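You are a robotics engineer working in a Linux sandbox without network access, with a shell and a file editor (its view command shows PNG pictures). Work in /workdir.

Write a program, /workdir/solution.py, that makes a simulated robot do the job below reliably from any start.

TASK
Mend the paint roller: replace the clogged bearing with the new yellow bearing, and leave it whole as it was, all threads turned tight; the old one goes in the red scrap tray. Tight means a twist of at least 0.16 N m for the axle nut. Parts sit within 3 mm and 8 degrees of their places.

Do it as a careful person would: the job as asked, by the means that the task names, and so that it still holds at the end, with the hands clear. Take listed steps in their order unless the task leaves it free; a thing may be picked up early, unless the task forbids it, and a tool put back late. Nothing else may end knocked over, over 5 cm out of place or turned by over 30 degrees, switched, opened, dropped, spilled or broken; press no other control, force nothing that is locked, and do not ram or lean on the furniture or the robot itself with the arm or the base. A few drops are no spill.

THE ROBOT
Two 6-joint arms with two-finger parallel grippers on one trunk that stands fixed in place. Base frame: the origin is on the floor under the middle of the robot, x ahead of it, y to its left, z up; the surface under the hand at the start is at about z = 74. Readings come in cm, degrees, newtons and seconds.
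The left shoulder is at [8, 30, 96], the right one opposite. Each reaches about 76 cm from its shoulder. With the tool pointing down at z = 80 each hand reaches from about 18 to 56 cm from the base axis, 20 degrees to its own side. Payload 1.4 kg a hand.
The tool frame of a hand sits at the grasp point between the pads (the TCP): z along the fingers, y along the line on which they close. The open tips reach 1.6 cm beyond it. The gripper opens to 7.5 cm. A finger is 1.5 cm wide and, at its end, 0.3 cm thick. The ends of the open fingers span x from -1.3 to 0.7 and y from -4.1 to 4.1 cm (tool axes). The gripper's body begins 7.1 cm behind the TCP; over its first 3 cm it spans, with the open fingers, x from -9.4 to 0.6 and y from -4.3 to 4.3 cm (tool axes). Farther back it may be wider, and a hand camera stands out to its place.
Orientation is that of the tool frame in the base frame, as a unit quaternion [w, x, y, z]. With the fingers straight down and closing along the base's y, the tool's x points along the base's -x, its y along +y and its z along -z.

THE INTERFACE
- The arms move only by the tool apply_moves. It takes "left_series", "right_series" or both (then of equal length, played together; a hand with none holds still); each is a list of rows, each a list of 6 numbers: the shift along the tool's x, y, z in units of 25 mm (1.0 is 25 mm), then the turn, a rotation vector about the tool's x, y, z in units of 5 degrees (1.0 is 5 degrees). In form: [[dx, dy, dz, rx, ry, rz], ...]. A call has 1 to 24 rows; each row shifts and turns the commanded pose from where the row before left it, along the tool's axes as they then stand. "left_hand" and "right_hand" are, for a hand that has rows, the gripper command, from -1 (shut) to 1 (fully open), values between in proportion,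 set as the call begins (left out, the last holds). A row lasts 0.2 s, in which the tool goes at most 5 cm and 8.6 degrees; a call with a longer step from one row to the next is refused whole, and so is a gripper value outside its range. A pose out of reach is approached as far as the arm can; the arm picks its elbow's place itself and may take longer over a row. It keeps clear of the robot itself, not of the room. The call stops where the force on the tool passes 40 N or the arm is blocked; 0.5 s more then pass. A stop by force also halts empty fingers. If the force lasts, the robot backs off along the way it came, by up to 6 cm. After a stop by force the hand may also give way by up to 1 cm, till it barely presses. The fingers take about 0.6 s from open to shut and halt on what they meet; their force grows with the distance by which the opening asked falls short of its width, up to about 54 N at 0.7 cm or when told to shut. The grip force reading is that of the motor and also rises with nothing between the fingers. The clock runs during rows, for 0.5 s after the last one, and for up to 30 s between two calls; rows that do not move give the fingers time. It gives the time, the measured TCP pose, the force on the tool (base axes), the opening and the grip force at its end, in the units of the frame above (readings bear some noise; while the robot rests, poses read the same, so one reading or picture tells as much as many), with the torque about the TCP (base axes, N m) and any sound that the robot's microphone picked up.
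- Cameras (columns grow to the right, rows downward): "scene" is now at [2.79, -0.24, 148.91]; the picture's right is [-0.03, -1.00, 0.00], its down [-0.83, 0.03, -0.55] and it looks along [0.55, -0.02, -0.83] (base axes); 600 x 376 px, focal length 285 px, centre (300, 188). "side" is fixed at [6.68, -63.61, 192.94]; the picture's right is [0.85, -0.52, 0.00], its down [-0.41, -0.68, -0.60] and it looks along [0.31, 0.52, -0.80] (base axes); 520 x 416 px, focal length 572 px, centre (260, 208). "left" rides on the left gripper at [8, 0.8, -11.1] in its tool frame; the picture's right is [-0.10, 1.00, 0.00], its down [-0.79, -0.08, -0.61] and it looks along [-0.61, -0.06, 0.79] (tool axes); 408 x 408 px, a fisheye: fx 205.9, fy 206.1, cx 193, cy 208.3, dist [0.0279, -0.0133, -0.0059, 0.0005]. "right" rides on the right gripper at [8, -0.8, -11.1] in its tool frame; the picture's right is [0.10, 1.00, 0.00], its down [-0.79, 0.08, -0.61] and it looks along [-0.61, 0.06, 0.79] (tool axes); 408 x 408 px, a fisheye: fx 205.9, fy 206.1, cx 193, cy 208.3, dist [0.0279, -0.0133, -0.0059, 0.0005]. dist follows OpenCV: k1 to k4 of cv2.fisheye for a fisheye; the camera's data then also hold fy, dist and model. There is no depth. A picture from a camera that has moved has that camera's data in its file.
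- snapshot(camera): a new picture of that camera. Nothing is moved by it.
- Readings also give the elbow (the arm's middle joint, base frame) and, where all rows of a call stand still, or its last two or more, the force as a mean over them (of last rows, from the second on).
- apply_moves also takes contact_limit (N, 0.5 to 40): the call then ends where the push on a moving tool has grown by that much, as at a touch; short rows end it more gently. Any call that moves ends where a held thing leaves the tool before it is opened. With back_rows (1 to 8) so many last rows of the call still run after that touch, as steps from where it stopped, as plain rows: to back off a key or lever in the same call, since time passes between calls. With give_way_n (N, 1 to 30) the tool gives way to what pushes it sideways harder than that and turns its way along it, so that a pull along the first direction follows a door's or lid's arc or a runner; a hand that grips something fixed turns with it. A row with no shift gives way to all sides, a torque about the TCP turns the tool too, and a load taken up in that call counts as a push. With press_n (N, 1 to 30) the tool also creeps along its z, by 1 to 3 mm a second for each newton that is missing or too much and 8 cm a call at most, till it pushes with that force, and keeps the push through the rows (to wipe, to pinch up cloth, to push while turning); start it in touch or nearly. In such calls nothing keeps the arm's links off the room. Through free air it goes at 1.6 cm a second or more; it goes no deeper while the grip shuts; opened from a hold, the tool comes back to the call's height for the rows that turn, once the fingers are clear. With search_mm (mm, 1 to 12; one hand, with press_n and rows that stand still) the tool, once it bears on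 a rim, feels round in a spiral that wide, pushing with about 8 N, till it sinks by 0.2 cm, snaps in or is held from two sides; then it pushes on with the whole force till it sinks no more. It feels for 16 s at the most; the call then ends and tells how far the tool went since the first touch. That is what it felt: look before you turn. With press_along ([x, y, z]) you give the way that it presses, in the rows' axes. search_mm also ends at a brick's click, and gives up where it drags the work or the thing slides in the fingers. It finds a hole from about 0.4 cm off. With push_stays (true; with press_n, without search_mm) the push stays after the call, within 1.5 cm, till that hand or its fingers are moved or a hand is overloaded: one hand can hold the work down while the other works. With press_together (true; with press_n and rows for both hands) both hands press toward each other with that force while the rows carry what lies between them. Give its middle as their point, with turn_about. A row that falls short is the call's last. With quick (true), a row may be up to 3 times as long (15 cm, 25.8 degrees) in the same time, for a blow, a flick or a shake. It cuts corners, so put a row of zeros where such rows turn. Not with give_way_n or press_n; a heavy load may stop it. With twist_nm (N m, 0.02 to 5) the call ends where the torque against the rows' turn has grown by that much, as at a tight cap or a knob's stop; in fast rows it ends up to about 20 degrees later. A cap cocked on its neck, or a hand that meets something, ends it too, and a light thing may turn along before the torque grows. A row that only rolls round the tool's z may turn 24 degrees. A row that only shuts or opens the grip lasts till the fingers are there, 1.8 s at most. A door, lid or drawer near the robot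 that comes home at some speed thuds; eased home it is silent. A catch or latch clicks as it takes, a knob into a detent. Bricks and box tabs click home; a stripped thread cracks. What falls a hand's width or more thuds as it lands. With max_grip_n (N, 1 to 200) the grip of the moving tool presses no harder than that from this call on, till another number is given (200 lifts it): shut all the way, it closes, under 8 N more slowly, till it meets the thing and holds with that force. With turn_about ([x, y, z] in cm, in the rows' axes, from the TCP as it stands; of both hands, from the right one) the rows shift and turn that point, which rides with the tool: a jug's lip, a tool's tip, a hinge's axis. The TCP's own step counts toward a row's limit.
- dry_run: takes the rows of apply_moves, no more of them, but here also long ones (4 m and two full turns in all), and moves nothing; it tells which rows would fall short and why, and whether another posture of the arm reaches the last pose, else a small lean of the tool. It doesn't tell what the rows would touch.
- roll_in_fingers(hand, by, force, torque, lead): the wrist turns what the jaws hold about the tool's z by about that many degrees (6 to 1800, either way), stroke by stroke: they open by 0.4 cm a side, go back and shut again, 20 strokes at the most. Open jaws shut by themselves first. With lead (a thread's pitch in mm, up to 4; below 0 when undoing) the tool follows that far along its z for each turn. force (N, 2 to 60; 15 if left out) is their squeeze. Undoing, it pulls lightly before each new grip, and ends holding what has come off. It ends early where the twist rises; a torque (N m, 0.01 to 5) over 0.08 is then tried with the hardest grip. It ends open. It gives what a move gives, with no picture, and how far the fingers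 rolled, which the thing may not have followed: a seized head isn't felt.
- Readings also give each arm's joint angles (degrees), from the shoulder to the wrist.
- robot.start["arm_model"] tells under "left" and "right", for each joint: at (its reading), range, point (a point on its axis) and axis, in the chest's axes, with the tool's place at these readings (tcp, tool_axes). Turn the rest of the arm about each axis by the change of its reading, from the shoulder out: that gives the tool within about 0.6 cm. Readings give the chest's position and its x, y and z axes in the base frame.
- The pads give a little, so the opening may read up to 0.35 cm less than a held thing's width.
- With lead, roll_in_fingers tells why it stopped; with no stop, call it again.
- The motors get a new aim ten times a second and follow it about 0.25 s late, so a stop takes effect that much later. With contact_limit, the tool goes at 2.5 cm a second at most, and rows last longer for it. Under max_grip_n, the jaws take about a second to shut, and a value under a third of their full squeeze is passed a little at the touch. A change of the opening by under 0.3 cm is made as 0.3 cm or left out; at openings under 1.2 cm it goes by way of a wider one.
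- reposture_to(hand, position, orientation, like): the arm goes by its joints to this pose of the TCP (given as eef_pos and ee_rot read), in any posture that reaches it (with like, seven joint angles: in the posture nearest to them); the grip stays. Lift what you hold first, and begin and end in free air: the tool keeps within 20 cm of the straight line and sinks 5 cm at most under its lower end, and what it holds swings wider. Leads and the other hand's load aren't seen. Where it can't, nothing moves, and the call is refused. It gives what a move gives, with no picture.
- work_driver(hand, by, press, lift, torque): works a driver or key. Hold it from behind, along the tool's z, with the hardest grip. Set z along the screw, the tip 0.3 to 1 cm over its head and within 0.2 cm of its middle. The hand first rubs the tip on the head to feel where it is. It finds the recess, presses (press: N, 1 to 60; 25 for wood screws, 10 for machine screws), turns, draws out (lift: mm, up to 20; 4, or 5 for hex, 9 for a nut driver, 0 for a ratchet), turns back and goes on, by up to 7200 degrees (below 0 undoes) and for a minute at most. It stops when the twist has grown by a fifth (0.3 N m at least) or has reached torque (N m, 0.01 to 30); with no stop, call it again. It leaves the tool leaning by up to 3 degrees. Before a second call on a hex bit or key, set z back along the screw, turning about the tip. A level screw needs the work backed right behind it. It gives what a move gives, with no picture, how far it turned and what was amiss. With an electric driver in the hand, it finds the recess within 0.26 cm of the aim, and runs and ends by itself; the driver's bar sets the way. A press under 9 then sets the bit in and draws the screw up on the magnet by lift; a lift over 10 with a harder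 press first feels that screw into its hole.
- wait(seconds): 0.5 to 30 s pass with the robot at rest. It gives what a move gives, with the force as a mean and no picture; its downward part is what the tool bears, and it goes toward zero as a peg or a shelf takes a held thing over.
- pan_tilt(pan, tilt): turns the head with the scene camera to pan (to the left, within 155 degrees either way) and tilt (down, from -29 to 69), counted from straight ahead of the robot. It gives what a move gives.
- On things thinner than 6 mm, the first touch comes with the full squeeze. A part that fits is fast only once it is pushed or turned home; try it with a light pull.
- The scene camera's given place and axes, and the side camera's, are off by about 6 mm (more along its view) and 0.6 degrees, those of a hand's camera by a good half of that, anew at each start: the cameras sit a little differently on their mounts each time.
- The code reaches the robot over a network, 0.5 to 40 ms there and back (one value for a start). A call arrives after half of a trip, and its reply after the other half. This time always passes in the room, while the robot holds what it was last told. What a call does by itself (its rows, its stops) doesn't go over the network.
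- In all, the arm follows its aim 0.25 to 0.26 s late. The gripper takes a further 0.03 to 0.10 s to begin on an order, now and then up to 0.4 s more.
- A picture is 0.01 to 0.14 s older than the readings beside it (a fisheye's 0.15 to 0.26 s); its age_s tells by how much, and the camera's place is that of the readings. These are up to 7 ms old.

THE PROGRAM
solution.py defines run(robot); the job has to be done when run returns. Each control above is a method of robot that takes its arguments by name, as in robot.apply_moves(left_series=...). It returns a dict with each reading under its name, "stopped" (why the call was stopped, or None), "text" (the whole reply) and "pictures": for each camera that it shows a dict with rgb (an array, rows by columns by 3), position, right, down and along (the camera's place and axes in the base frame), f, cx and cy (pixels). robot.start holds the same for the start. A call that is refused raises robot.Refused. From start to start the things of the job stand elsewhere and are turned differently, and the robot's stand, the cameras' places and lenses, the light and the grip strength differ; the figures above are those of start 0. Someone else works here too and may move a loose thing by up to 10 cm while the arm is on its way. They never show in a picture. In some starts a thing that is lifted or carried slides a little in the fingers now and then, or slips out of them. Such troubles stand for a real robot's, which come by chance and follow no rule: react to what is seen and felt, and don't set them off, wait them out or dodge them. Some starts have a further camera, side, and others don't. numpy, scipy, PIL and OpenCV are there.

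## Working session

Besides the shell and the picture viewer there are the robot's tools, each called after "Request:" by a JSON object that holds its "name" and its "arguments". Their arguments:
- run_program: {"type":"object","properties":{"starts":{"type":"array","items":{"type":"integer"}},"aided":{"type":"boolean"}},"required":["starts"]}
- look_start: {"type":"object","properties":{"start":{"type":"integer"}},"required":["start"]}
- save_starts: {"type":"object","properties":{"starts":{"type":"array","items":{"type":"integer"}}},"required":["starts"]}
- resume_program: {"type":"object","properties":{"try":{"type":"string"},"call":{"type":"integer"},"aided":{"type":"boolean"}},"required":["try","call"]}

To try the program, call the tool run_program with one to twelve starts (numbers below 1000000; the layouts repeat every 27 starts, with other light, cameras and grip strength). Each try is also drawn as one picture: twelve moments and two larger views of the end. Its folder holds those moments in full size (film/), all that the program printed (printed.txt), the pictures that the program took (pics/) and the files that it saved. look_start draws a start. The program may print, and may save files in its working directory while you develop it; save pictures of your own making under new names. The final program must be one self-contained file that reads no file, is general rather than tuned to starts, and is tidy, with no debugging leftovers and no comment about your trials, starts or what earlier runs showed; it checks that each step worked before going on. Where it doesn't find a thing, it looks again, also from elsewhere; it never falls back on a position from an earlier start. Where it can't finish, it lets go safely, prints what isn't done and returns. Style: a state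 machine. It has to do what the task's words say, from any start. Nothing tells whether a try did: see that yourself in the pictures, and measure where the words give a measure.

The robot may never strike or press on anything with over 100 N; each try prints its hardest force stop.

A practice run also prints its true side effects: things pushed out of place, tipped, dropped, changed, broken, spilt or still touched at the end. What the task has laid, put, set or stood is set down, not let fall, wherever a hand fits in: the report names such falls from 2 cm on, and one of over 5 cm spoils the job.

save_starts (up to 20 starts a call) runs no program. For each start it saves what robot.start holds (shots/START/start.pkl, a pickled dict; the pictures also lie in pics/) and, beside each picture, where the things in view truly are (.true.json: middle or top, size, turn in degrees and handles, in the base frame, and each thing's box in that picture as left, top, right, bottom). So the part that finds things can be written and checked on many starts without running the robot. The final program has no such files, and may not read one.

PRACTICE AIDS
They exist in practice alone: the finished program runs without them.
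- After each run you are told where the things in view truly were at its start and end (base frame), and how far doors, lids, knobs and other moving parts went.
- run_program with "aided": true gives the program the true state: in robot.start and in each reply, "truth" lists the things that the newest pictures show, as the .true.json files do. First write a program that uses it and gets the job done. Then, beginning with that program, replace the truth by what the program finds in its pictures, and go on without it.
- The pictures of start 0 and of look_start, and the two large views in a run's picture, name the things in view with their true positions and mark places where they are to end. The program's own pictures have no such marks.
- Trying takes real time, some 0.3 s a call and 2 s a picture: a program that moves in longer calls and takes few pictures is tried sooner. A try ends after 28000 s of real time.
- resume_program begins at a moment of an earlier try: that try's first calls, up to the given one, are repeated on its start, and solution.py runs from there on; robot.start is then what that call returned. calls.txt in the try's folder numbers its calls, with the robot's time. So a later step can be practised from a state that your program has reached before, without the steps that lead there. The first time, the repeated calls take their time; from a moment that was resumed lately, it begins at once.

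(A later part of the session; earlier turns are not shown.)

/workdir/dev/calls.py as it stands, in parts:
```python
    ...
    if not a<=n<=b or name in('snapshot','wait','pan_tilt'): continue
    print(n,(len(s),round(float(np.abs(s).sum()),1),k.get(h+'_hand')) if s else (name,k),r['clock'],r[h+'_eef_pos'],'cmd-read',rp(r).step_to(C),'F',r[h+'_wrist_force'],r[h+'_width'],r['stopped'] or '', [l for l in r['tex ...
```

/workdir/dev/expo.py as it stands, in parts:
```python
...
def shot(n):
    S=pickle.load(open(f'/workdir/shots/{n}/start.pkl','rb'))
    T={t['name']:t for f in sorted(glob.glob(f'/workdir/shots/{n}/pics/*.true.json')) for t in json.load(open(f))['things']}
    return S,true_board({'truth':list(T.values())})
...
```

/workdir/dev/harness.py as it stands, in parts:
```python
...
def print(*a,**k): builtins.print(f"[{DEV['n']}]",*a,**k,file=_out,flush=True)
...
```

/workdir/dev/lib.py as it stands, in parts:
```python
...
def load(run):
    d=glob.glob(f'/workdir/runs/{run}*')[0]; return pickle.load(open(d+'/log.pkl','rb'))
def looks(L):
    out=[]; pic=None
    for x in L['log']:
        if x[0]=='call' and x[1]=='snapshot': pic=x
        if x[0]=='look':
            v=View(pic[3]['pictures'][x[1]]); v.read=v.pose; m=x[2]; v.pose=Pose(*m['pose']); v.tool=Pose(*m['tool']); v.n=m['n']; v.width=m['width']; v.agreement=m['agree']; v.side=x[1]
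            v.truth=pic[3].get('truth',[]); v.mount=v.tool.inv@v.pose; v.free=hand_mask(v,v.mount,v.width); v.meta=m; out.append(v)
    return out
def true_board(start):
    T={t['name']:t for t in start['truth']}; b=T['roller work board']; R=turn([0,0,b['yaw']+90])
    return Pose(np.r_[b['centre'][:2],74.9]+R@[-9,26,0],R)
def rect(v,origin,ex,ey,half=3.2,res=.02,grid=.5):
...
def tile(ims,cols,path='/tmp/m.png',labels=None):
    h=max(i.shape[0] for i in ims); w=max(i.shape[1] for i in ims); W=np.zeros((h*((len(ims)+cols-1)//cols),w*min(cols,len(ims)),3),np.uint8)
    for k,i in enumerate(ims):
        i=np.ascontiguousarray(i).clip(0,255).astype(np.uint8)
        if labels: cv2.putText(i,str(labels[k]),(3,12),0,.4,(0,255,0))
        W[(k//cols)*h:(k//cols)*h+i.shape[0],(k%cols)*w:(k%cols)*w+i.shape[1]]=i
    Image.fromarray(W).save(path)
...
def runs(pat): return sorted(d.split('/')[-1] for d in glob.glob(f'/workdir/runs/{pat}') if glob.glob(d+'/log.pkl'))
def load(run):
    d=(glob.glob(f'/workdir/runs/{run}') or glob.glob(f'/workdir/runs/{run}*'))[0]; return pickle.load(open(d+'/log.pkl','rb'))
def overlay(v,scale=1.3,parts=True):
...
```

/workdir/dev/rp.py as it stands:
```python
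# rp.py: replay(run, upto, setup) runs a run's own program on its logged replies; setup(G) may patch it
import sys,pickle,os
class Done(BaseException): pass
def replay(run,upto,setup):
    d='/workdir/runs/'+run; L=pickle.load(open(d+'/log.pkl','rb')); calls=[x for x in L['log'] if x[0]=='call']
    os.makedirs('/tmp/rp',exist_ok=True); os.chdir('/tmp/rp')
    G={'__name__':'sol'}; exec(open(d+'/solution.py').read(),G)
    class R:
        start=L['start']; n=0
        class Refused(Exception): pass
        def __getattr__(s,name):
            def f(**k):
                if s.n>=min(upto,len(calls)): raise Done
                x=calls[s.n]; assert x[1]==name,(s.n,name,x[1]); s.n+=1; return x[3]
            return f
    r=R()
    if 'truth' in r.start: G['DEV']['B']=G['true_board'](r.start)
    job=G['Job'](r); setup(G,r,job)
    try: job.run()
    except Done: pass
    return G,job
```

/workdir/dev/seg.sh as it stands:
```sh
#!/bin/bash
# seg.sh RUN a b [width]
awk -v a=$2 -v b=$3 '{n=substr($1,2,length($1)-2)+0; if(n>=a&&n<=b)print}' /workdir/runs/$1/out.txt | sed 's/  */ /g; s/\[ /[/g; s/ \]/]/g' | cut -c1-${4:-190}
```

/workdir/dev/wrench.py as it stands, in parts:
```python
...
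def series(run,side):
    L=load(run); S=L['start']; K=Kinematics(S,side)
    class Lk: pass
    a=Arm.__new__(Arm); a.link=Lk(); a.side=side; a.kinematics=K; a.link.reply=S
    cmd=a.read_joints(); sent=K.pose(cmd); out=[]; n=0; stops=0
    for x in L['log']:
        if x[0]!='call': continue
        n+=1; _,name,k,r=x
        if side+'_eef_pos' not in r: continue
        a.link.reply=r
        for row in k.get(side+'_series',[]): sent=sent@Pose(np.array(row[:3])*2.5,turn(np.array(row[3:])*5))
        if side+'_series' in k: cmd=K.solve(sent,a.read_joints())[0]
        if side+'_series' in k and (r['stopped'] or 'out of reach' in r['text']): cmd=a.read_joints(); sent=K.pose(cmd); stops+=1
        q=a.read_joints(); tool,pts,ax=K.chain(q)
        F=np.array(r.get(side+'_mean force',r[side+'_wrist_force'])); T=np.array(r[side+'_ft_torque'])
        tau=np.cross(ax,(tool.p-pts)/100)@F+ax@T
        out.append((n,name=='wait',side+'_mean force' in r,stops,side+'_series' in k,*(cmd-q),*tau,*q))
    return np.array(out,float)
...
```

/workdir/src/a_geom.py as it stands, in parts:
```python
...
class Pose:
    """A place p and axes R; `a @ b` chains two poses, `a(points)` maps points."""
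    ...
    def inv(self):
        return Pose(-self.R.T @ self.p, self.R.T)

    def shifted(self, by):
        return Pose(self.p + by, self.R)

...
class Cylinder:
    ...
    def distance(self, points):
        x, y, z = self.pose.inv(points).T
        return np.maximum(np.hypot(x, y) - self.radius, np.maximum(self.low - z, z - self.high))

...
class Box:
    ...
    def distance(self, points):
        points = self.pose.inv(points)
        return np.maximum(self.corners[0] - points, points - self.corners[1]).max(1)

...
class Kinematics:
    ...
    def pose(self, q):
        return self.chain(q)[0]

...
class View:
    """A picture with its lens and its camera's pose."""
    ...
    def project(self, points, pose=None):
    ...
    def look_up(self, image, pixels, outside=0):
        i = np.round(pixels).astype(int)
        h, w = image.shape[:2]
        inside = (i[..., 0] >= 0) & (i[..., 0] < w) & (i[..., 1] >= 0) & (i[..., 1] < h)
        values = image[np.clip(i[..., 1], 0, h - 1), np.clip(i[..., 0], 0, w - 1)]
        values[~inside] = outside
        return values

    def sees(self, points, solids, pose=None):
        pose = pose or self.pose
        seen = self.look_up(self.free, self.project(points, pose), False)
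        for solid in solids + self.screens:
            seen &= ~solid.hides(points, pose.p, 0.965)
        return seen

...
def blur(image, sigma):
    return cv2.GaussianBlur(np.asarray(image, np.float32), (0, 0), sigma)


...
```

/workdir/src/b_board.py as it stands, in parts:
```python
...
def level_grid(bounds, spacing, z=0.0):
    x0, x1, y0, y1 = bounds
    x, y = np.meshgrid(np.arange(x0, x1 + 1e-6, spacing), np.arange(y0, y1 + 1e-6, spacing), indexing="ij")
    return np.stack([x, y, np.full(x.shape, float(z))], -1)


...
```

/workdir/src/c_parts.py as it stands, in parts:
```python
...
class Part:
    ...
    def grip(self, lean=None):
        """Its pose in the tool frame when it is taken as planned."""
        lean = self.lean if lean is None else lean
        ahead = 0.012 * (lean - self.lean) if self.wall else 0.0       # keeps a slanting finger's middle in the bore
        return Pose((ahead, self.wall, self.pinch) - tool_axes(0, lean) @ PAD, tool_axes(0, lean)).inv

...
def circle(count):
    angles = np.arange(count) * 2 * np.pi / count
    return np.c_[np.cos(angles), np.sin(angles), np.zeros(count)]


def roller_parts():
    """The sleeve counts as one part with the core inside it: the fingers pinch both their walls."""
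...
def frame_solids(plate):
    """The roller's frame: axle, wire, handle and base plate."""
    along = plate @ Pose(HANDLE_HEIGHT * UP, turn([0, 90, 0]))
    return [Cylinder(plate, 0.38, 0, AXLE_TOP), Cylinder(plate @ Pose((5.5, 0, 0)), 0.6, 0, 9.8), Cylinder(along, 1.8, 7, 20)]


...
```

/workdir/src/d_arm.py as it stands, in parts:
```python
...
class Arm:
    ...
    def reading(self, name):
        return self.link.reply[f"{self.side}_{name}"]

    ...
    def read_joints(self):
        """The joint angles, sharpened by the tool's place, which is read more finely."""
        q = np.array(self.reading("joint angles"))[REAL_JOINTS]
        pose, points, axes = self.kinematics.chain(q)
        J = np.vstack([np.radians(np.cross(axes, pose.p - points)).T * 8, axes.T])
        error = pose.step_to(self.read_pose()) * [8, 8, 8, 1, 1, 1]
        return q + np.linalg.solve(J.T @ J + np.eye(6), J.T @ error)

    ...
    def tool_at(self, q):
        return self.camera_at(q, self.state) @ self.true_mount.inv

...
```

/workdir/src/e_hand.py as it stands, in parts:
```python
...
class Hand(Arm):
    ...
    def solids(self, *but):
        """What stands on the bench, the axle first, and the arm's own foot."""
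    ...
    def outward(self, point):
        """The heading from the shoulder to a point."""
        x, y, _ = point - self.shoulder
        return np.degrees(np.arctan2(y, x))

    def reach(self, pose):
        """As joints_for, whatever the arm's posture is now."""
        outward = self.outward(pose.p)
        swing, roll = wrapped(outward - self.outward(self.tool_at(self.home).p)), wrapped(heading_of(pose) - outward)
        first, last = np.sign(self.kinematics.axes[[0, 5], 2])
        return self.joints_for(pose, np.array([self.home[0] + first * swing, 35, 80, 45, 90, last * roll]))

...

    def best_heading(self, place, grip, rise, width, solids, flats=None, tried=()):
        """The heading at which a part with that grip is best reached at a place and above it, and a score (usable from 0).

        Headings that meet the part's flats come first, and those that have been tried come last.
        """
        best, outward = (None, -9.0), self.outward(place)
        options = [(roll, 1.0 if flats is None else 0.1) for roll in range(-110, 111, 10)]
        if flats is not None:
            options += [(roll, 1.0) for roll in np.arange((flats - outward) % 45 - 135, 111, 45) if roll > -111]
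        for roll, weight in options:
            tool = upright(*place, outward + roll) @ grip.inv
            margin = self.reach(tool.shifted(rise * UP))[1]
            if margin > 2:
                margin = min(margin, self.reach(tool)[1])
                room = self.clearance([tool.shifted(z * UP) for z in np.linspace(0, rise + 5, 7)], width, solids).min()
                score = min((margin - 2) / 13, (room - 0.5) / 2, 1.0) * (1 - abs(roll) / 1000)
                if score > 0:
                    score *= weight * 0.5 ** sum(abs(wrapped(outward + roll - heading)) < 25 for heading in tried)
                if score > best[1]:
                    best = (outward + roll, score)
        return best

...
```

```bash
cd /workdir; cat > /tmp/t3.py <<'E'
exec(open('/workdir/dev/rp.py').read())
import numpy as np
def setup(G,r,job):
    H=G['Hand']; A=G['Arm']
    f=H.best_heading
    def bh(self,place,grip,rise,*a,**k):
        o=f(self,place,grip,rise,*a,**k)
        if r.n>=503 and o[0] is not None:
            tool=G['upright'](*place,o[0])@grip.inv
            print(r.n,'best_heading',place,'rise',round(rise,1),'roll',round(o[0]-self.outward(place)),'score %.2f'%o[1],'q',self.reach(tool.shifted(rise*G['UP'])),'dist %.1f'%self.distance(place))
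        return o
    H.best_heading=bh
    g=A.take_view
    def tv(self,*a):
        v=g(self,*a)
        if r.n>=485: print(r.n,'view agree %.2f'%v.agreement,'state',self.state[:18].round(1),'q',self.read_joints().round(1))
        return v
    A.take_view=tv
    p=A.play
    def pl(self,*a,**k):
        try: return p(self,*a,**k)
        finally:
            if 489<=r.n<=501: print(r.n,'z %.2f'%(self.pose@self.grip).p[2],'F',self.reading('wrist_force'),'lag',(self.command-self.read_joints()).round(1))
    A.play=pl
replay('043_start53',536,setup)
E
python3 /tmp/t3.py 2>&1 | cut -c1-230
```

```text
488 view agree 0.99 state [-0.3 -0.  -0.4 -1.9 -0.8  0.5  0.1  0.   0.  -0.1 -0.  -0.   1.6 -1.2  0.3 -0.2  0.2  0.1] q [ 9.1 39.  67.9 66.3 90.2  1.1]
489 z 13.25 F [5.8, 0.0, 3.9] lag [ 0.  -0.8  1.7 -2.1  0.3  0.2]
491 view agree 1.00 state [-0.3 -0.  -0.4 -1.9 -0.8  0.5 -0.1 -0.   0.  -0.  -0.  -0.   1.6 -1.2  0.3 -0.2  0.2  0.1] q [ 9.3 38.2 70.4 63.9 90.5  1.2]
492 z 13.27 F [4.3, -0.5, 1.8] lag [ 0.  -0.1  0.6 -1.1  0.3  0.1]
493 z 13.27 F [4.0, -0.1, 1.7] lag [ 0.  -0.1  0.6 -1.1  0.3  0.1]
494 z 13.18 F [-2.7, 1.0, 5.5] lag [ 0.1  2.1  0.6  0.4  0.1 -0.1]
495 z 13.15 F [-3.9, -0.2, 7.8] lag [ 0.   2.9  1.4  0.   0.  -0.2]
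496 z 13.12 F [0.2, 0.6, 12.5] lag [ 0.1  3.8  2.  -0.1 -0.  -0.2]
497 z 13.09 F [-5.2, 0.7, 12.8] lag [ 0.   4.6  2.6 -0.4 -0.1 -0.2]
498 z 13.06 F [-0.4, 1.0, 17.5] lag [ 0.1  5.5  3.2 -0.6 -0.1 -0.2]
500 z 12.90 F [1.3, 0.0, -0.1] lag [ 0.  0.  0.  0. -0.  0.]
504 view agree 0.97 state [-0.3 -0.  -0.4 -1.9 -0.8  0.5 -0.1  0.   0.  -0.1  0.1 -0.   1.6 -1.2  0.3 -0.2  0.2  0.1] q [ 9.4 38.2 63.3 71.2 90.4  1.2]
504 best_heading [  5. -14.   0.] rise 2.5 roll 30 score 0.45 q (array([23.41, 70.22, 35.98, 67.03, 95.11, 29.1 ]), np.float64(7.989654801327365)) dist 50.6
504 best_heading [  5. -14.   0.] rise 2.5 roll 30 score 0.45 q (array([23.41, 70.22, 35.98, 67.03, 95.11, 29.1 ]), np.float64(7.989654801327365)) dist 50.6
509 view agree 0.62 state [-0.3 -0.  -0.4 -1.9 -0.8  0.5 -0.  -0.1  0.   0.3 -0.1 -0.1  1.6 -1.2  0.3 -0.2  0.2  0.1] q [23.4 70.1 35.6 67.3 95.2 29.3]
513 view agree 0.53 state [-0.3 -0.  -0.4 -1.9 -0.8  0.5 -0.  -0.   0.   0.3 -0.1 -0.   1.6 -1.2  0.3 -0.2  0.2  0.1] q [23.4 71.1 39.8 61.3 95.3 29. ]
518 view agree 0.61 state [-0.3 -0.  -0.4 -1.9 -0.8  0.5  0.  -0.   0.1  0.3 -0.1 -0.1  1.6 -1.2  0.3 -0.2  0.2  0.1] q [23.3 69.9 38.3 64.  95.2 29.1]
523 view agree 0.95 state [-0.3 -0.  -0.4 -1.9 -0.8  0.5  0.  -0.  -0.  -0.1  0.  -0.1  1.6 -1.2  0.3 -0.2  0.2  0.1] q [ 9.8 19.4 85.5 62.2 91.3  0.9]
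526 view agree 0.95 state [-0.3 -0.  -0.4 -1.9 -0.8  0.5 -0.  -0.  -0.  -0.1  0.  -0.1  1.6 -1.2  0.3 -0.2  0.2  0.1] q [ 9.8 19.1 86.  62.6 91.3  0.9]
529 view agree 0.94 state [-0.3 -0.  -0.4 -1.9 -0.8  0.5 -0.2 -0.  -0.  -0.   0.2 -0.   1.6 -1.2  0.3 -0.2  0.2  0.1] q [24.3 19.4 85.1 63.1 90.5 -0.1]
529 best_heading [  5.25 -14.17   0.  ] rise 2.0 roll 110 score 0.07 q (array([ 22.86,  75.62,  26.06,  83.82,  99.83, 109.  ]), np.float64(3.030957651527533)) dist 50.9
529 best_heading [  5.25 -14.17   0.  ] rise 2.0 roll 110 score 0.07 q (array([ 22.86,  75.62,  26.06,  83.82,  99.83, 109.  ]), np.float64(3.030957651527533)) dist 50.9
535 view agree 0.57 state [-0.3 -0.  -0.5 -1.8 -0.8  0.5  0.1 -0.   0.   0.3 -0.1 -0.1  1.6 -1.2  0.3 -0.2  0.2  0.1] q [ 22.8  75.3  26.2  83.8  99.8 109.1]
```

```bash
cd /workdir; cat > /tmp/t4.py <<'E'
exec(open('/workdir/dev/lib.py').read())
ims=[];lab=[]
for run,ns in (('043_start245',(615,619,638)),('043_start241',(476,497)),('043_start53',(513,))):
    L=load(run)
    for v in looks(L):
        if v.n in ns: ims.append(overlay(v,1.25)); lab.append(f'{run} {v.n} {v.agreement:.2f}'); print(run,v.n,v.meta['state'].round(1))
tile(ims,3,labels=lab)
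E
python3 /tmp/t4.py; dev/seg.sh 043_start241 447 478 170
```

```text
043_start245 615 [-0.1  1.4 -1.3  6.7 -0.   0.3  0.   0.   0.1  0.1  0.1  0.  -1.1 -0.2  0.7 -0.5  0.4  0.1 -0.   0.  -0.   0.1  0.2 -0.3 -0.  -0.  -0.  -0.   0.   0. ]
043_start245 619 [-0.1  1.5 -1.4  6.7  0.   0.3  0.2  0.   0.1  0.2  0.1  0.2 -1.1 -0.2  0.7 -0.5  0.4  0.1 -0.   0.  -0.   0.1  0.2 -0.3 -0.  -0.   0.  -0.   0.   0. ]
043_start245 638 [-0.1  1.4 -1.3  6.7 -0.   0.3 -0.4 -0.1  0.1  0.7  0.1 -0.3 -1.2 -0.2  0.7 -0.5  0.4  0.2 -0.   0.  -0.   0.1  0.2 -0.4 -0.   0.   0.   0.  -0.   0. ]
043_start241 476 [ 0.2 -0.  -0.2 -2.3  0.5  2.6 -0.  -0.  -0.  -0.   0.   0.1  0.9 -0.2  0.3 -0.1  0.2 -0.   0.   0.  -0.   0.2 -0.  -0.2 -0.  -0.   0.  -0.1  0.   0.1]
043_start241 497 [ 0.2 -0.  -0.2 -2.3  0.5  2.6 -0.1 -0.  -0.  -0.   0.   0.1  0.9 -0.2  0.3 -0.1  0.2 -0.   0.   0.  -0.   0.2 -0.  -0.2 -0.   0.   0.  -0.1  0.   0. ]
043_start53 513 [-0.3 -0.  -0.4 -1.9 -0.8  0.5 -0.  -0.   0.   0.3 -0.1 -0.   1.6 -1.2  0.3 -0.2  0.2  0.1  0.   0.  -0.   0.3 -0.1 -0.2 -0.   0.   0.   0.  -0.   0.1]
[450] fit sleeve [-0.11 -0.11 3.47] tilt 0.2 moved [-0.04 -0.12 -0.03] agree 0.90 col 0.87 | err [-0.13 0. 0.02] tilt 0 foot 3.5
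[450] put_on
[450] fetch end bearing left (10,)
[450] park
[450] approach end bearing 10 0.0
[451] travel [-5.06 -7.84 4.24]
[455] fit end bearing [-5.03 -7.98 0.01] tilt 0.1 moved [-0. 0. 0.01] agree 1.00 col 0.26 | err [-0.03 0.11 0.06] tilt 0 foot 0.0
[455] Trouble: the end bearing is not where it was.
[456] TRUE clogged bearing [-4. -15. 0.8] tilt 0 foot 0.0 | believed [-4.11 -14.84 0.]
[456] TRUE new bearing [0. 0. 3.8] tilt 0 foot 3.0 | believed [-0.07 0.06 3.]
[456] TRUE sleeve [0. -0.1 8.4] tilt 0 foot 3.5 | believed [-0.11 -0.11 3.5]
[456] TRUE end bearing [-5. -8.1 0.5] tilt 0 foot 0.0 | believed [-5.03 -7.98 0.]
[456] TRUE nut [2.2 -13. 0.7] tilt 0 foot 0.0 | believed [2.09 -12.97 0.]
[456] recover
[457] inspect
[457] park
[457] travel [-7.58 2.14 21.25]
[461] park
[461] travel [-7.58 2.14 21.25]
[464] fit sleeve [-0.08 -0.12 3.49] tilt 0.2 moved [0. -0.11 -0.01] agree 0.91 col 0.89 | err [-0.1 -0. 0.04] tilt 0 foot 3.5
[464] fit sleeve [-0.77 0.11 4.61] tilt 0.5 moved [-0.68 0.12 -0.09] agree 0.63 col 0.82 | err [-0.81 0.23 1.16] tilt 0 foot 3.5
[464] = seen_on_axle True
[464] travel [-10.83 -5.69 21.25]
[467] fit clogged bearing [-4.16 -14.92 -0.01] tilt 0.1 moved [-0.06 -0.09 -0.01] agree 0.76 col 1.00 | err [-0.16 0.07 0.04] tilt 0 foot 0.0
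[467] fit end bearing [-5.05 -8.02 0.] tilt 0.0 moved [-0.03 -0.04 0.] agree 1.00 col 1.00 | err [-0.05 0.08 0.05] tilt 0 foot 0.0
[467] fit nut [2.16 -13.01 -0.] tilt 0.0 moved [0.07 -0.04 -0.] agree 0.72 col 0.99 | err [-0.04 -0.01 0.05] tilt 0 foot 0.0
[467] search
[467] put_on
[467] fetch end bearing left (10,)
[467] park
[467] approach end bearing 10 0.0
[468] travel [-5.08 -7.88 4.24]
[472] fit end bearing [-5.04 -7.98 0.02] tilt 0.1 moved [0.01 0.04 0.02] agree 1.00 col 0.46 | err [-0.04 0.12 0.07] tilt 0 foot 0.0
[476] fit end bearing [-5.03 -8. -0.01] tilt 0.2 moved [0.01 -0.02 -0.01] agree 0.96 col 0.08 | err [-0.03 0.1 0.04] tilt 0 foot 0.0
[476] Trouble: the end bearing is not between the fingers.
[477] TRUE clogged bearing [-4. -15. 0.8] tilt 0 foot 0.0 | believed [-4.16 -14.92 0.]
[477] TRUE new bearing [0. 0. 3.8] tilt 0 foot 3.0 | believed [-0.08 0. 3.]
[477] TRUE sleeve [0. -0.1 8.4] tilt 0 foot 3.5 | believed [-0.08 -0.12 3.5]
[477] TRUE end bearing [-5. -8.1 0.5] tilt 0 foot 0.0 | believed [-5.04 -7.98 0.]
[477] TRUE nut [2.2 -13. 0.7] tilt 0 foot 0.0 | believed [2.16 -13.01 0.]
[477] recover
[478] inspect
[478] park
[478] travel [-7.58 2.14 21.25]
```

View /tmp/m.png

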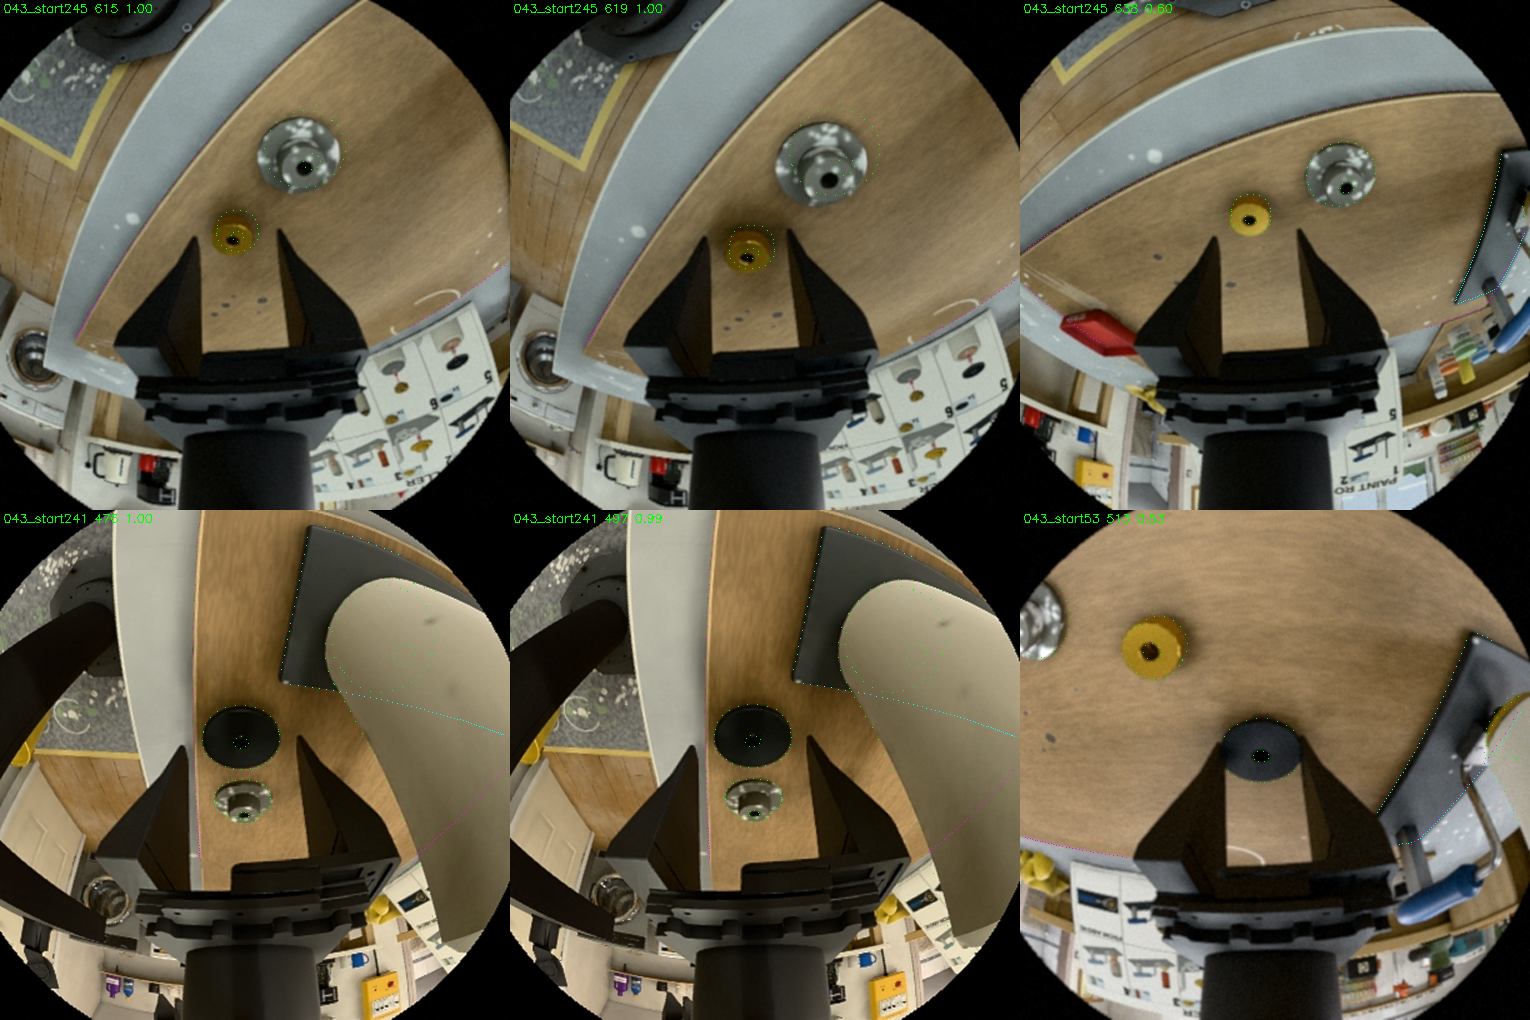

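```bash
cd /workdir; cat > /tmp/t5.py <<'E'
exec(open('/workdir/dev/lib.py').read())
L=load('043_start245'); n=0
for x in L['log']:
    if x[0]=='call':
        n+=1; r=x[3]
        if 609<=n<=622 and 'left_eef_pos' in r: print(n,x[1],len(x[2].get('left_series',[])),r['left_eef_pos'],r['left_joint angles'],r['left_wrist_force'],r['left_ft_torque'],r['left_elbow'],[l for l in r['text'].split('\n') if 'reach' in l or 'short' in l or 'stop' in l][:2])
    elif 609<=n<=622: print('   look',x[2]['tool'][0],x[2]['pose'][0])
print(L['start']['right_eef_pos'],r['right_eef_pos'])
E
python3 /tmp/t5.py | cut -c1-260; ls runs/043_start245/film | head -20
```

```text
   look [-0.04  0.   18.27] [-9.65  3.98 27.91]
610 apply_moves 3 [48.16, 17.19, 94.49] [16.8, 31.7, 0.0, 71.5, 59.4, 89.7, 0.0] [-0.2, 0.6, -1.3] [-0.04, -0.05, 0.0] [21.2, 25.4, 118.5] []
611 apply_moves 24 [44.56, -2.72, 97.7] [40.1, 48.4, 0.0, 36.7, 72.9, 89.5, 0.9] [-6.2, 5.9, -3.3] [-0.07, -0.03, 0.0] [22.58, 16.01, 113.49] []
612 apply_moves 24 [44.04, -7.96, 86.15] [44.7, 60.2, 0.0, 40.8, 60.1, 89.4, 0.9] [9.3, -9.3, 1.7] [0.06, 0.03, -0.03] [23.7, 12.5, 109.12] []
613 apply_moves 12 [44.52, -8.48, 80.27] [44.7, 70.7, 0.0, 33.4, 60.1, 89.3, 0.9] [10.3, -10.1, -0.8] [0.07, 0.08, 0.01] [25.1, 11.11, 104.71] []
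614 wait 0 [44.47, -8.46, 80.1] [44.7, 70.7, 0.0, 33.7, 59.9, 89.3, 1.0] [6.6, -6.6, -0.5] [0.07, 0.04, 0.0] [25.1, 11.11, 104.71] []
   look [ -3.59 -24.09   3.79] [-10.03 -16.42  13.84]
616 apply_moves 2 [45.15, -9.55, 81.36] [45.0, 73.8, 0.0, 25.0, 63.4, 89.3, 1.1] [-6.6, 8.4, 0.8] [-0.05, -0.08, -0.06] [25.31, 10.7, 103.39] []
617 apply_moves 4 [44.6, -9.28, 78.34] [45.2, 74.8, 0.0, 29.5, 59.7, 89.3, 1.2] [7.3, -7.0, -2.0] [0.05, 0.06, 0.0] [25.4, 10.49, 102.91] []
618 wait 0 [44.59, -9.28, 78.34] [45.2, 74.8, 0.0, 29.5, 59.7, 89.3, 1.2] [6.2, -6.3, -1.7] [0.03, 0.03, -0.04] [25.4, 10.49, 102.91] []
   look [ -3.64 -24.94   2.01] [-10.05 -17.22  12.04]
620 apply_moves 5 [44.32, -9.04, 77.42] [45.2, 76.6, 0.0, 28.0, 60.7, 89.3, 1.1] [8.1, -8.6, -0.1] [0.1, 0.12, -0.01] [25.5, 10.38, 102.09] ['stops so far: 1, the hardest at 40 N', 'stopped in row 5 (left hand): the force on the tool passed its limit at 40 N (
621 reposture_to 0 [44.57, -9.27, 77.84] [45.2, 76.3, 0.0, 27.7, 60.5, 89.3, 1.1] [0.3, -0.2, 0.9] [-0.03, 0.02, 0.0] [25.48, 10.4, 102.31] ['stops so far: 1, the hardest at 40 N']
[39.74, -30.43, 88.45] [31.82, -48.15, 98.19]
00_0s.png
01_48s.png
02_99s.png
03_160s.png
04_257s.png
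05_408s.png
06_669s.png
07_808s.png
08_959s.png
09_1088s.png
10_1226s.png
11_1373s.png
```

```bash
cd /workdir; cat > /tmp/t3.py <<'E'
exec(open('/workdir/dev/rp.py').read())
import numpy as np
def setup(G,r,job):
    A=G['Arm']
    p=A.play
    def pl(self,*a,**k):
        try: return p(self,*a,**k)
        finally:
            if 609<=r.n<=621 or 633<=r.n<=653: print(r.n,'pose',self.pose.p.round(2),'aimpose',self.tool_at(self.aim).p.round(2),'aim-read',(self.aim-self.read_joints()).round(1),'cmd-read',(self.command-self.read_joints()).round(1),'q2 %.1f'%self.read_joints()[2])
            if r.n==613: print(self.trail.round(2))
    A.play=pl
replay('043_start245',654,setup)
E
python3 /tmp/t3.py 2>&1 | cut -c1-230
```

```text
610 pose [-0.14 -0.   18.61] aimpose [-0.18 -0.09 18.18] aim-read [ 0.1  0.2  0.6 -0.6 -0.1  0.1] cmd-read [ 0.  -0.7 -0.1 -0.1 -0.1 -0. ] q2 71.5
613 pose [ -3.54 -24.35   3.97] aimpose [ -3.23 -24.42   4.64] aim-read [-0.1 -0.7 -0.1 -0.   0.2 -0.4] cmd-read [ 0.2 -1.2  0.  -0.5 -0.   0. ] q2 33.4
[[-0.22 -1.04 -0.85 -0.53 -0.5  -0.47]
 [ 0.29  0.79  0.25  0.6   0.5   0.48]]
616 pose [ -2.94 -25.19   4.93] aimpose [ -3.22 -24.94   4.64] aim-read [ 0.1 -0.5  1.7 -0.4  0.2 -0.1] cmd-read [ 0.4  0.1  1.   0.1 -0.   0.3] q2 25.0
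617 pose [ -3.48 -24.87   2.  ] aimpose [ -3.22 -24.94   2.76] aim-read [-0.1 -1.9  2.2 -1.3  0.2 -0.2] cmd-read [ 0.2 -2.3  2.3 -1.7 -0.   0.2] q2 29.5
621 pose [ -3.71 -24.93   1.55] aimpose [ -3.96 -24.69   1.17] aim-read [ 0.   0.3  0.3  0.3 -0.   0. ] cmd-read [ 0.   0.3  0.3  0.3 -0.   0. ] q2 27.7
634 pose [-9.77 -5.54 21.36] aimpose [-9.83 -5.56 21.23] aim-read [-0.  -0.2  0.6 -0.5 -0.3 -0.4] cmd-read [ 0.3 -0.7 -0.2  0.   0.1  0. ] q2 92.9
636 pose [ -3.17 -24.62   4.77] aimpose [ -3.26 -24.48   4.64] aim-read [-0.  -0.5  1.2 -0.5 -0.   0. ] cmd-read [0.2 0.2 0.4 0.  0.4 0.4] q2 32.2
639 pose [ -3.22 -24.5    4.96] aimpose [ -3.17 -24.62   4.64] aim-read [ 0.   0.4 -0.1 -0.4 -0.1 -0.1] cmd-read [ 0.3  0.9 -0.6  0.1  0.3  0.3] q2 30.5
640 pose [ -3.02 -24.77   2.14] aimpose [ -3.17 -24.62   2.76] aim-read [-0.  -1.2  0.9  0.4 -0.1 -0.2] cmd-read [ 0.2 -0.7  1.2 -0.1  0.3  0.2] q2 33.5
643 pose [ -3.21 -24.37   1.67] aimpose [ -3.09 -24.51   2.16] aim-read [ 0.  -1.1  1.1 -0.7 -0.1 -0.1] cmd-read [ 0.3 -0.8  1.3 -1.2  0.4  0.3] q2 34.8
644 pose [ -2.85 -24.71   2.24] aimpose [ -3.09 -24.51   2.16] aim-read [ 0.  -1.   2.3 -0.9 -0.  -0. ] cmd-read [ 0.1 -0.1  0.2 -0.1  0.   0.1] q2 33.6
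645 pose [ -2.96 -24.5    1.98] aimpose [ -3.09 -24.51   2.16] aim-read [ 0.1 -1.2  1.9 -1.   0.  -0.1] cmd-read [ 0.1 -0.3 -0.4 -0.1  0.  -0. ] q2 33.9
646 pose [ -3.42 -24.33   1.63] aimpose [ -3.09 -24.51   2.16] aim-read [ 0.  -1.1  1.  -1.1  0.4 -0. ] cmd-read [-0.  -0.2 -1.  -0.1  0.4  0. ] q2 34.8
647 pose [ -2.89 -24.78   2.78] aimpose [ -3.09 -24.51   2.16] aim-read [ 0.  -0.4  2.2 -1.2  0.3  0.2] cmd-read [ 0.1  0.6  0.1 -0.1 -0.1  0.2] q2 33.7
648 pose [ -2.9  -24.61   2.54] aimpose [ -3.09 -24.51   2.16] aim-read [ 0.1 -0.5  2.  -1.2  0.1  0.1] cmd-read [ 0.1  0.3 -0.3  0.1 -0.2 -0.1] q2 33.9
649 pose [ -3.14 -24.39   1.7 ] aimpose [ -3.09 -24.51   2.16] aim-read [ 0.1 -0.9  0.8 -0.4  0.2 -0. ] cmd-read [ 0.1 -0.6 -0.3  0.2  0.1 -0.1] q2 35.1
650 pose [ -2.98 -24.64   2.12] aimpose [ -3.09 -24.51   2.16] aim-read [ 0.1 -1.1  2.  -0.9  0.3  0. ] cmd-read [ 0.  -0.3  0.4 -0.5  0.1  0. ] q2 33.9
651 pose [ -3.24 -24.37   2.01] aimpose [ -3.09 -24.51   2.16] aim-read [ 0.1 -0.9  1.5 -1.3  0.3  0. ] cmd-read [ 0.1 -0.  -0.7 -0.4  0.  -0. ] q2 34.4
652 pose [ -2.89 -24.79   2.59] aimpose [ -3.24 -24.37   2.01] aim-read [-0.   0.1  1.1  0.   0.  -0. ] cmd-read [ 0.   0.   0.5 -0.3  0.1 -0. ] q2 33.3
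653 pose [ -2.9  -24.8    2.59] aimpose [ -3.24 -24.37   2.01] aim-read [-0.1  0.1  1.1  0.  -0.  -0.1] cmd-read [ 0.   0.   0.5 -0.3  0.  -0.1] q2 33.3
```

```bash
cd /workdir; cat > /tmp/t6.py <<'E'
exec(open('/workdir/dev/lib.py').read())
import re
rows=[]
for run in runs('036*')+runs('043*'):
    L=load(run); B=true_board(L['start']); calls=[x for x in L['log'] if x[0]=='call']
    lk={x[2]['n']:x for x in L['log'] if x[0]=='look'}
    lines=open(f'/workdir/runs/{run}/out.txt').read().split('\n'); ctx=None; k=0; s=[]
    for l in lines:
        m=re.match(r'\[(\d+)\] +(approach|set_down|inspect|search|seat|slip_over|locate_tray|travel|let_go)',l)
        if m and m[2]!='travel': ctx=m[2]; k=0
        m=re.match(r'\[(\d+)\] +fit ([a-z ]+) \[(.*?)\].*err \[(.*?)\]',l)
        if m and ctx in('approach','set_down'):
            n=int(m[1]); p=np.array(m[3].split(),float); e=np.array(m[4].split(),float); k+=1
            if p[2]>4 or np.hypot(*p[:2])<2 or n not in lk: continue
            side=lk[n][1]; q=calls[n-2][3][side+'_joint angles']; 
            part=[x for x in roller_parts() if x.name==m[2]][0]
            if k==2: 
                dz=lk[n][2]['tool'][0][2]-(part.pinch+1.14+(1.6 if part.wall else .7)) if ctx=='approach' else np.nan
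                rows.append((q[3],np.hypot(*e[:2]),dz,lk[n][2]['agree'])); s.append(f"{ctx[0]}{side[0]}:{m[2][:3]} {q[3]:.0f}")
    print(run,' '.join(s))
R=np.array(rows)
for a,b in((0,32),(32,38),(38,44),(44,50),(50,60),(60,180)):
    r=R[(R[:,0]>=a)&(R[:,0]<b)]
    if len(r): print(a,b,len(r),'xyerr',np.percentile(r[:,1],[50,90,100]),'dz',np.nanpercentile(r[:,2],[0,10,50,90,100]),'agree',np.percentile(r[:,3],[0,10,50]))
E
python3 /tmp/t6.py 2>&1 | cut -c1-200
```

```text
036_start41 sl:nut 81 sl:end 46 sl:sle 51 sl:clo 59 al:new 66 al:sle 52 al:end 43 al:nut 80 ar:clo 72 sr:clo 58
036_start42 sl:nut 108 sl:end 65 sl:sle 56 sl:clo 54 al:new 72 al:sle 63 al:end 84 al:nut 108 ar:clo 91 sr:clo 86
036_start44 sl:nut 47 sl:end 86 sl:sle 82 sl:clo 61 al:new 117 al:sle 88 al:end 85 al:nut 46 al:nut 42 ar:clo 93 ar:clo 94 ar:clo 94 sr:clo 96
036_start47 sl:nut 71 sl:end 44 sl:sle 47 sl:clo 54 al:new 83 al:sle 52 al:end 44 al:nut 70 ar:clo 64 sr:clo 58
036_start49 sl:nut 93 sl:end 120 sl:sle 77 sl:clo 53 al:new 58 al:sle 78 al:end 119 al:nut 93 ar:clo 87 ar:clo 87 sr:clo 78
036_start51 sl:nut 55 sl:end 92 sl:sle 49 sl:clo 53 al:new 63 al:sle 53 al:end 91 al:nut 55 ar:clo 64 sr:clo 55
036_start52 sl:nut 42 sl:end 88 sl:sle 48 sl:clo 79 al:new 52 al:sle 53 al:end 88 al:nut 42 ar:clo 52 sr:clo 55
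036_start53 sl:nut 61 sl:end 54 sl:sle 94 sl:clo 56 al:new 35 al:sle 94 al:end 50 al:nut 61
036_start57 sl:nut 43 sl:end 52 sl:sle 92 sl:clo 47 al:new 52 al:sle 95 al:end 70 sl:end 118 al:end 76 al:nut 41 ar:clo 67 sr:clo 92
036_start66 sr:nut 135 sr:end 114 sr:sle 126 sr:clo 108 ar:new 130 ar:new 139 ar:sle 127 ar:end 113 ar:nut 134 ar:clo 126 sr:clo 142
036_start67 sr:nut 133 sr:end 114 sr:sle 91 sr:clo 119 ar:new 118 ar:sle 90 ar:end 112 ar:nut 133 ar:clo 118 sr:clo 150
036_start93 sr:nut 131 sr:end 113 sr:sle 127 sr:clo 106 ar:new 149 ar:sle 127 ar:end 113 ar:nut 131 ar:clo 115 sr:clo 142
043_start201 sr:nut 134 sr:end 114 sr:sle 127 sr:clo 108 ar:new 129 ar:sle 126 ar:end 113 ar:nut 134 ar:clo 128 sr:clo 143
043_start203 sl:nut 43 sl:end 84 sl:sle 49 sl:clo 53 al:new 73 al:sle 52 al:end 83 al:nut 44 ar:clo 69 sr:clo 58
043_start221 sl:nut 47 sl:end 84 sl:sle 67 sl:clo 60 al:new 90 al:sle 71 al:end 83 al:nut 47 ar:clo 85 sr:clo 85
043_start234 sl:nut 101 sl:end 75 sl:sle 54 sl:clo 61 al:new 54 al:sle 52 al:end 74 al:nut 102 ar:clo 63 sr:clo 57
043_start236 sl:nut 66 sl:end 42 sl:sle 46 sl:clo 60 al:new 76 al:sle 46 al:end 40 al:nut 82 ar:clo 67 sr:clo 60
043_start241 sl:nut 42 sl:end 87 sl:sle 47 sl:clo 80 al:new 54 al:sle 52 al:end 86 al:end 87 al:end 87 al:end 86 al:end 86 al:end 83 al:nut 42 ar:clo 51 sr:clo 51
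043_start245 sl:nut 38 sl:end 53 sl:sle 44 sl:clo 50 al:new 75 al:sle 49 al:end 66 sl:end 82 al:end 42 al:end 42 al:end 42 al:nut 30 al:nut 34
043_start249 sl:nut 130 sl:end 103 sl:sle 93 sl:clo 56 al:new 88 al:sle 95 al:end 103 al:nut 129 ar:clo 95 sr:clo 101
043_start278 sl:nut 105 sl:end 65 sl:sle 56 sl:clo 57 al:new 61 al:sle 58 al:end 64 al:nut 105 ar:clo 86 sr:clo 80
043_start280 sl:nut 74 sl:end 101 sl:sle 68 sl:clo 52 al:new 57 al:sle 70 al:end 100 al:nut 73 ar:clo 98 sr:clo 80
043_start292 sl:nut 92 sl:end 120 sl:sle 78 sl:clo 57 al:new 63 al:sle 78 al:end 119 al:nut 93 ar:clo 81 sr:clo 77
043_start53 sl:nut 58 sl:end 54 sl:sle 95 sl:clo 53 al:new 37 al:sle 94 al:end 52 sl:end 40
0 32 1 xyerr [1.02 1.02 1.02] dz [-0.75 -0.75 -0.75 -0.75 -0.75] agree [1. 1. 1.]
32 38 4 xyerr [0.15 0.31 0.37] dz [-1.05 -0.85 -0.04  0.17  0.22] agree [0.57 0.7  1.  ]
38 44 17 xyerr [0.13 0.17 0.25] dz [-0.45 -0.28  0.18  0.35  0.38] agree [0.5  0.53 0.69]
44 50 17 xyerr [0.1  0.25 0.3 ] dz [-0.8  -0.51  0.19  0.42  0.52] agree [0.46 0.57 0.93]
50 60 51 xyerr [0.1  0.16 0.29] dz [-0.57 -0.48  0.03  0.27  0.35] agree [0.27 0.61 0.88]
60 180 161 xyerr [0.14 0.29 0.76] dz [-0.29 -0.07  0.09  0.25  0.39] agree [0.24 0.55 0.76]
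```

```bash
cd /workdir; cat > /tmp/t7.py <<'E'
exec(open('/workdir/dev/expo.py').read().split("if __name__")[0])
ims=[];lab=[]
for n in range(216,243):
    S,B=shot(n); v=View(S['pictures']['scene']); v.pose=B.inv@v.pose
    sh=B.inv([8,30,96]); d=np.hypot(*sh[:2])
    if d<37: continue
    im=rect(v,(0,-5,-.9),(0,-1,0),(1,0,0),half=30,res=.24,grid=0).copy()
    c=lambda x,y:(int((-(y+5)+30)/.24),int((30-x)/.24))
    cv2.circle(im,c(*sh[:2]),int(47/.24),(255,0,0),1); cv2.circle(im,c(-2,10),int(2.3/.24),(0,255,0),1)
    ims.append(im); lab.append(f'{n%27} d{d:.0f}')
tile(ims,6,labels=lab)
E
python3 /tmp/t7.py
```

```text
(no output)
```

View /tmp/m.png

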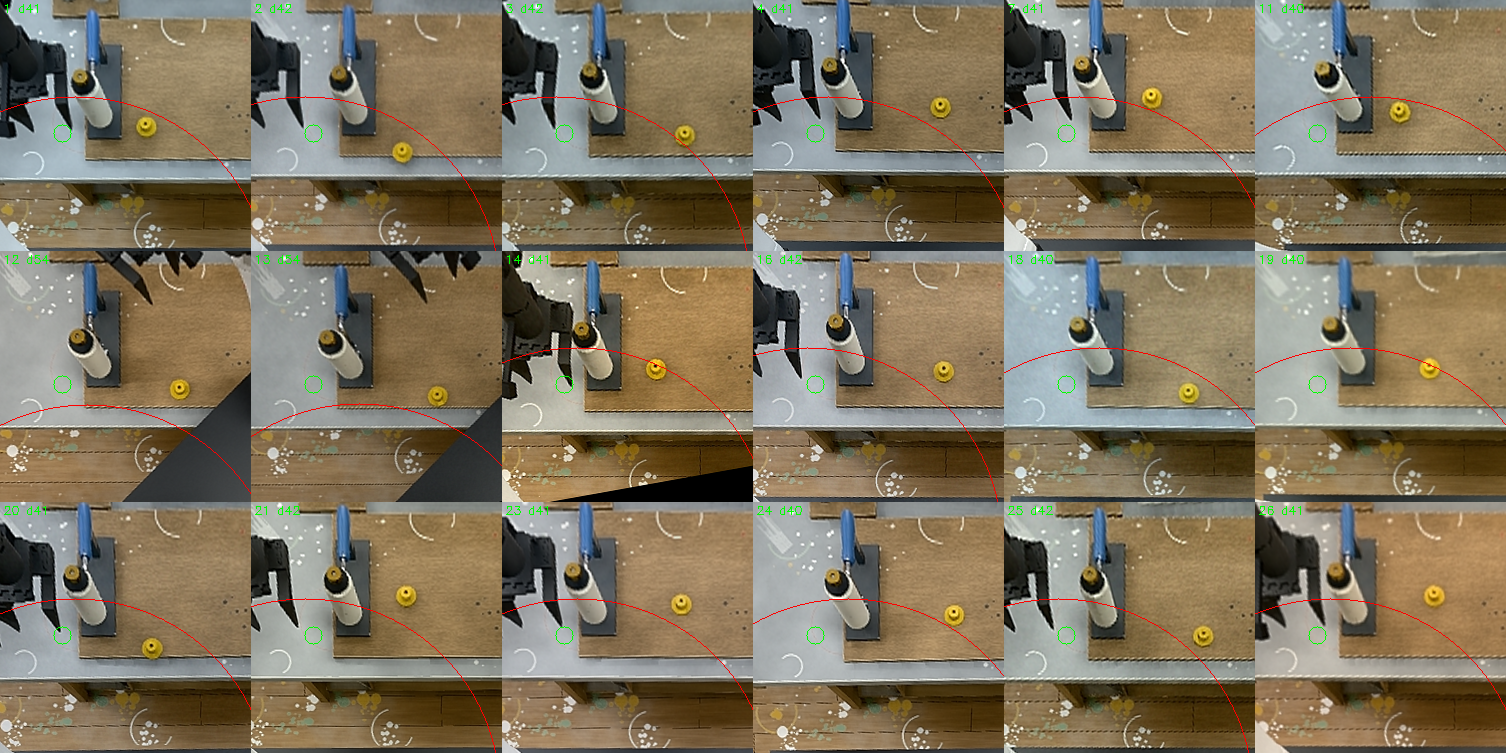

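```bash
cd /workdir; cat > /tmp/t8.py <<'E'
exec(open('/workdir/dev/lib.py').read())
def raw(v):
    r,g,b=np.moveaxis(np.log(blur(v.rgb,0.7)+10),2,0); return np.stack([g-r,b-(r+g)/2,(r+g+b)/3],-1)
for run in ['043_start241','043_start245','043_start53','043_start278','043_start203','043_start201']:
    L=load(run); W={}
    for v in looks(L):
        sol=[s for p in roller_parts() if p.name in v.meta['parts'] for s in p.solids(Pose(*v.meta['parts'][p.name]))]+frame_solids(Pose())
        spots=level_grid((-7,24,-44,-6),1).reshape(-1,3); spots=spots[v.sees(spots,sol)]
        if len(spots)>20: W.setdefault(v.side,[]).append(np.median(v.look_up(raw(v),v.project(spots)),0))
    for s,w in W.items(): print(run,s,len(w),'first5',np.median(w[:5],0),'pct',*np.percentile(w,[0,10,50,90,100],axis=0).T)
E
python3 /tmp/t8.py
```

```text
043_start241 left 130 first5 [-0.23 -0.55  4.82] pct [-0.23 -0.23 -0.23 -0.22 -0.22] [-0.56 -0.56 -0.55 -0.54 -0.52] [4.65 4.75 4.81 4.87 4.95]
043_start241 right 15 first5 [-0.19 -0.46  4.87] pct [-0.2  -0.2  -0.19 -0.19 -0.19] [-0.5  -0.5  -0.46 -0.45 -0.45] [4.75 4.77 4.87 4.91 4.94]
043_start245 left 140 first5 [-0.14 -0.41  4.7 ] pct [-0.15 -0.14 -0.14 -0.14 -0.13] [-0.42 -0.41 -0.4  -0.38 -0.35] [4.65 4.66 4.71 4.86 4.89]
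043_start53 left 127 first5 [-0.18 -0.39  4.9 ] pct [-0.18 -0.18 -0.18 -0.17 -0.17] [-0.4  -0.39 -0.39 -0.37 -0.36] [4.77 4.83 4.9  4.94 4.98]
043_start278 left 93 first5 [-0.1  -0.29  4.99] pct [-0.11 -0.1  -0.1  -0.1  -0.09] [-0.3  -0.29 -0.29 -0.27 -0.26] [4.91 4.94 4.97 5.04 5.09]
043_start278 right 15 first5 [-0.08 -0.26  4.95] pct [-0.08 -0.08 -0.08 -0.06 -0.06] [-0.27 -0.26 -0.25 -0.2  -0.19] [4.94 4.95 4.98 5.07 5.09]
043_start203 left 97 first5 [-0.16 -0.34  5.05] pct [-0.17 -0.17 -0.16 -0.16 -0.15] [-0.36 -0.35 -0.34 -0.33 -0.29] [5.   5.01 5.04 5.1  5.22]
043_start203 right 15 first5 [-0.14 -0.32  5.02] pct [-0.15 -0.14 -0.14 -0.13 -0.13] [-0.32 -0.32 -0.3  -0.29 -0.28] [5.01 5.02 5.07 5.2  5.2 ]
043_start201 right 114 first5 [-0.17 -0.39  4.89] pct [-0.23 -0.17 -0.17 -0.16 -0.16] [-0.41 -0.4  -0.39 -0.37 -0.34] [2.96 4.77 4.86 4.92 4.98]
```

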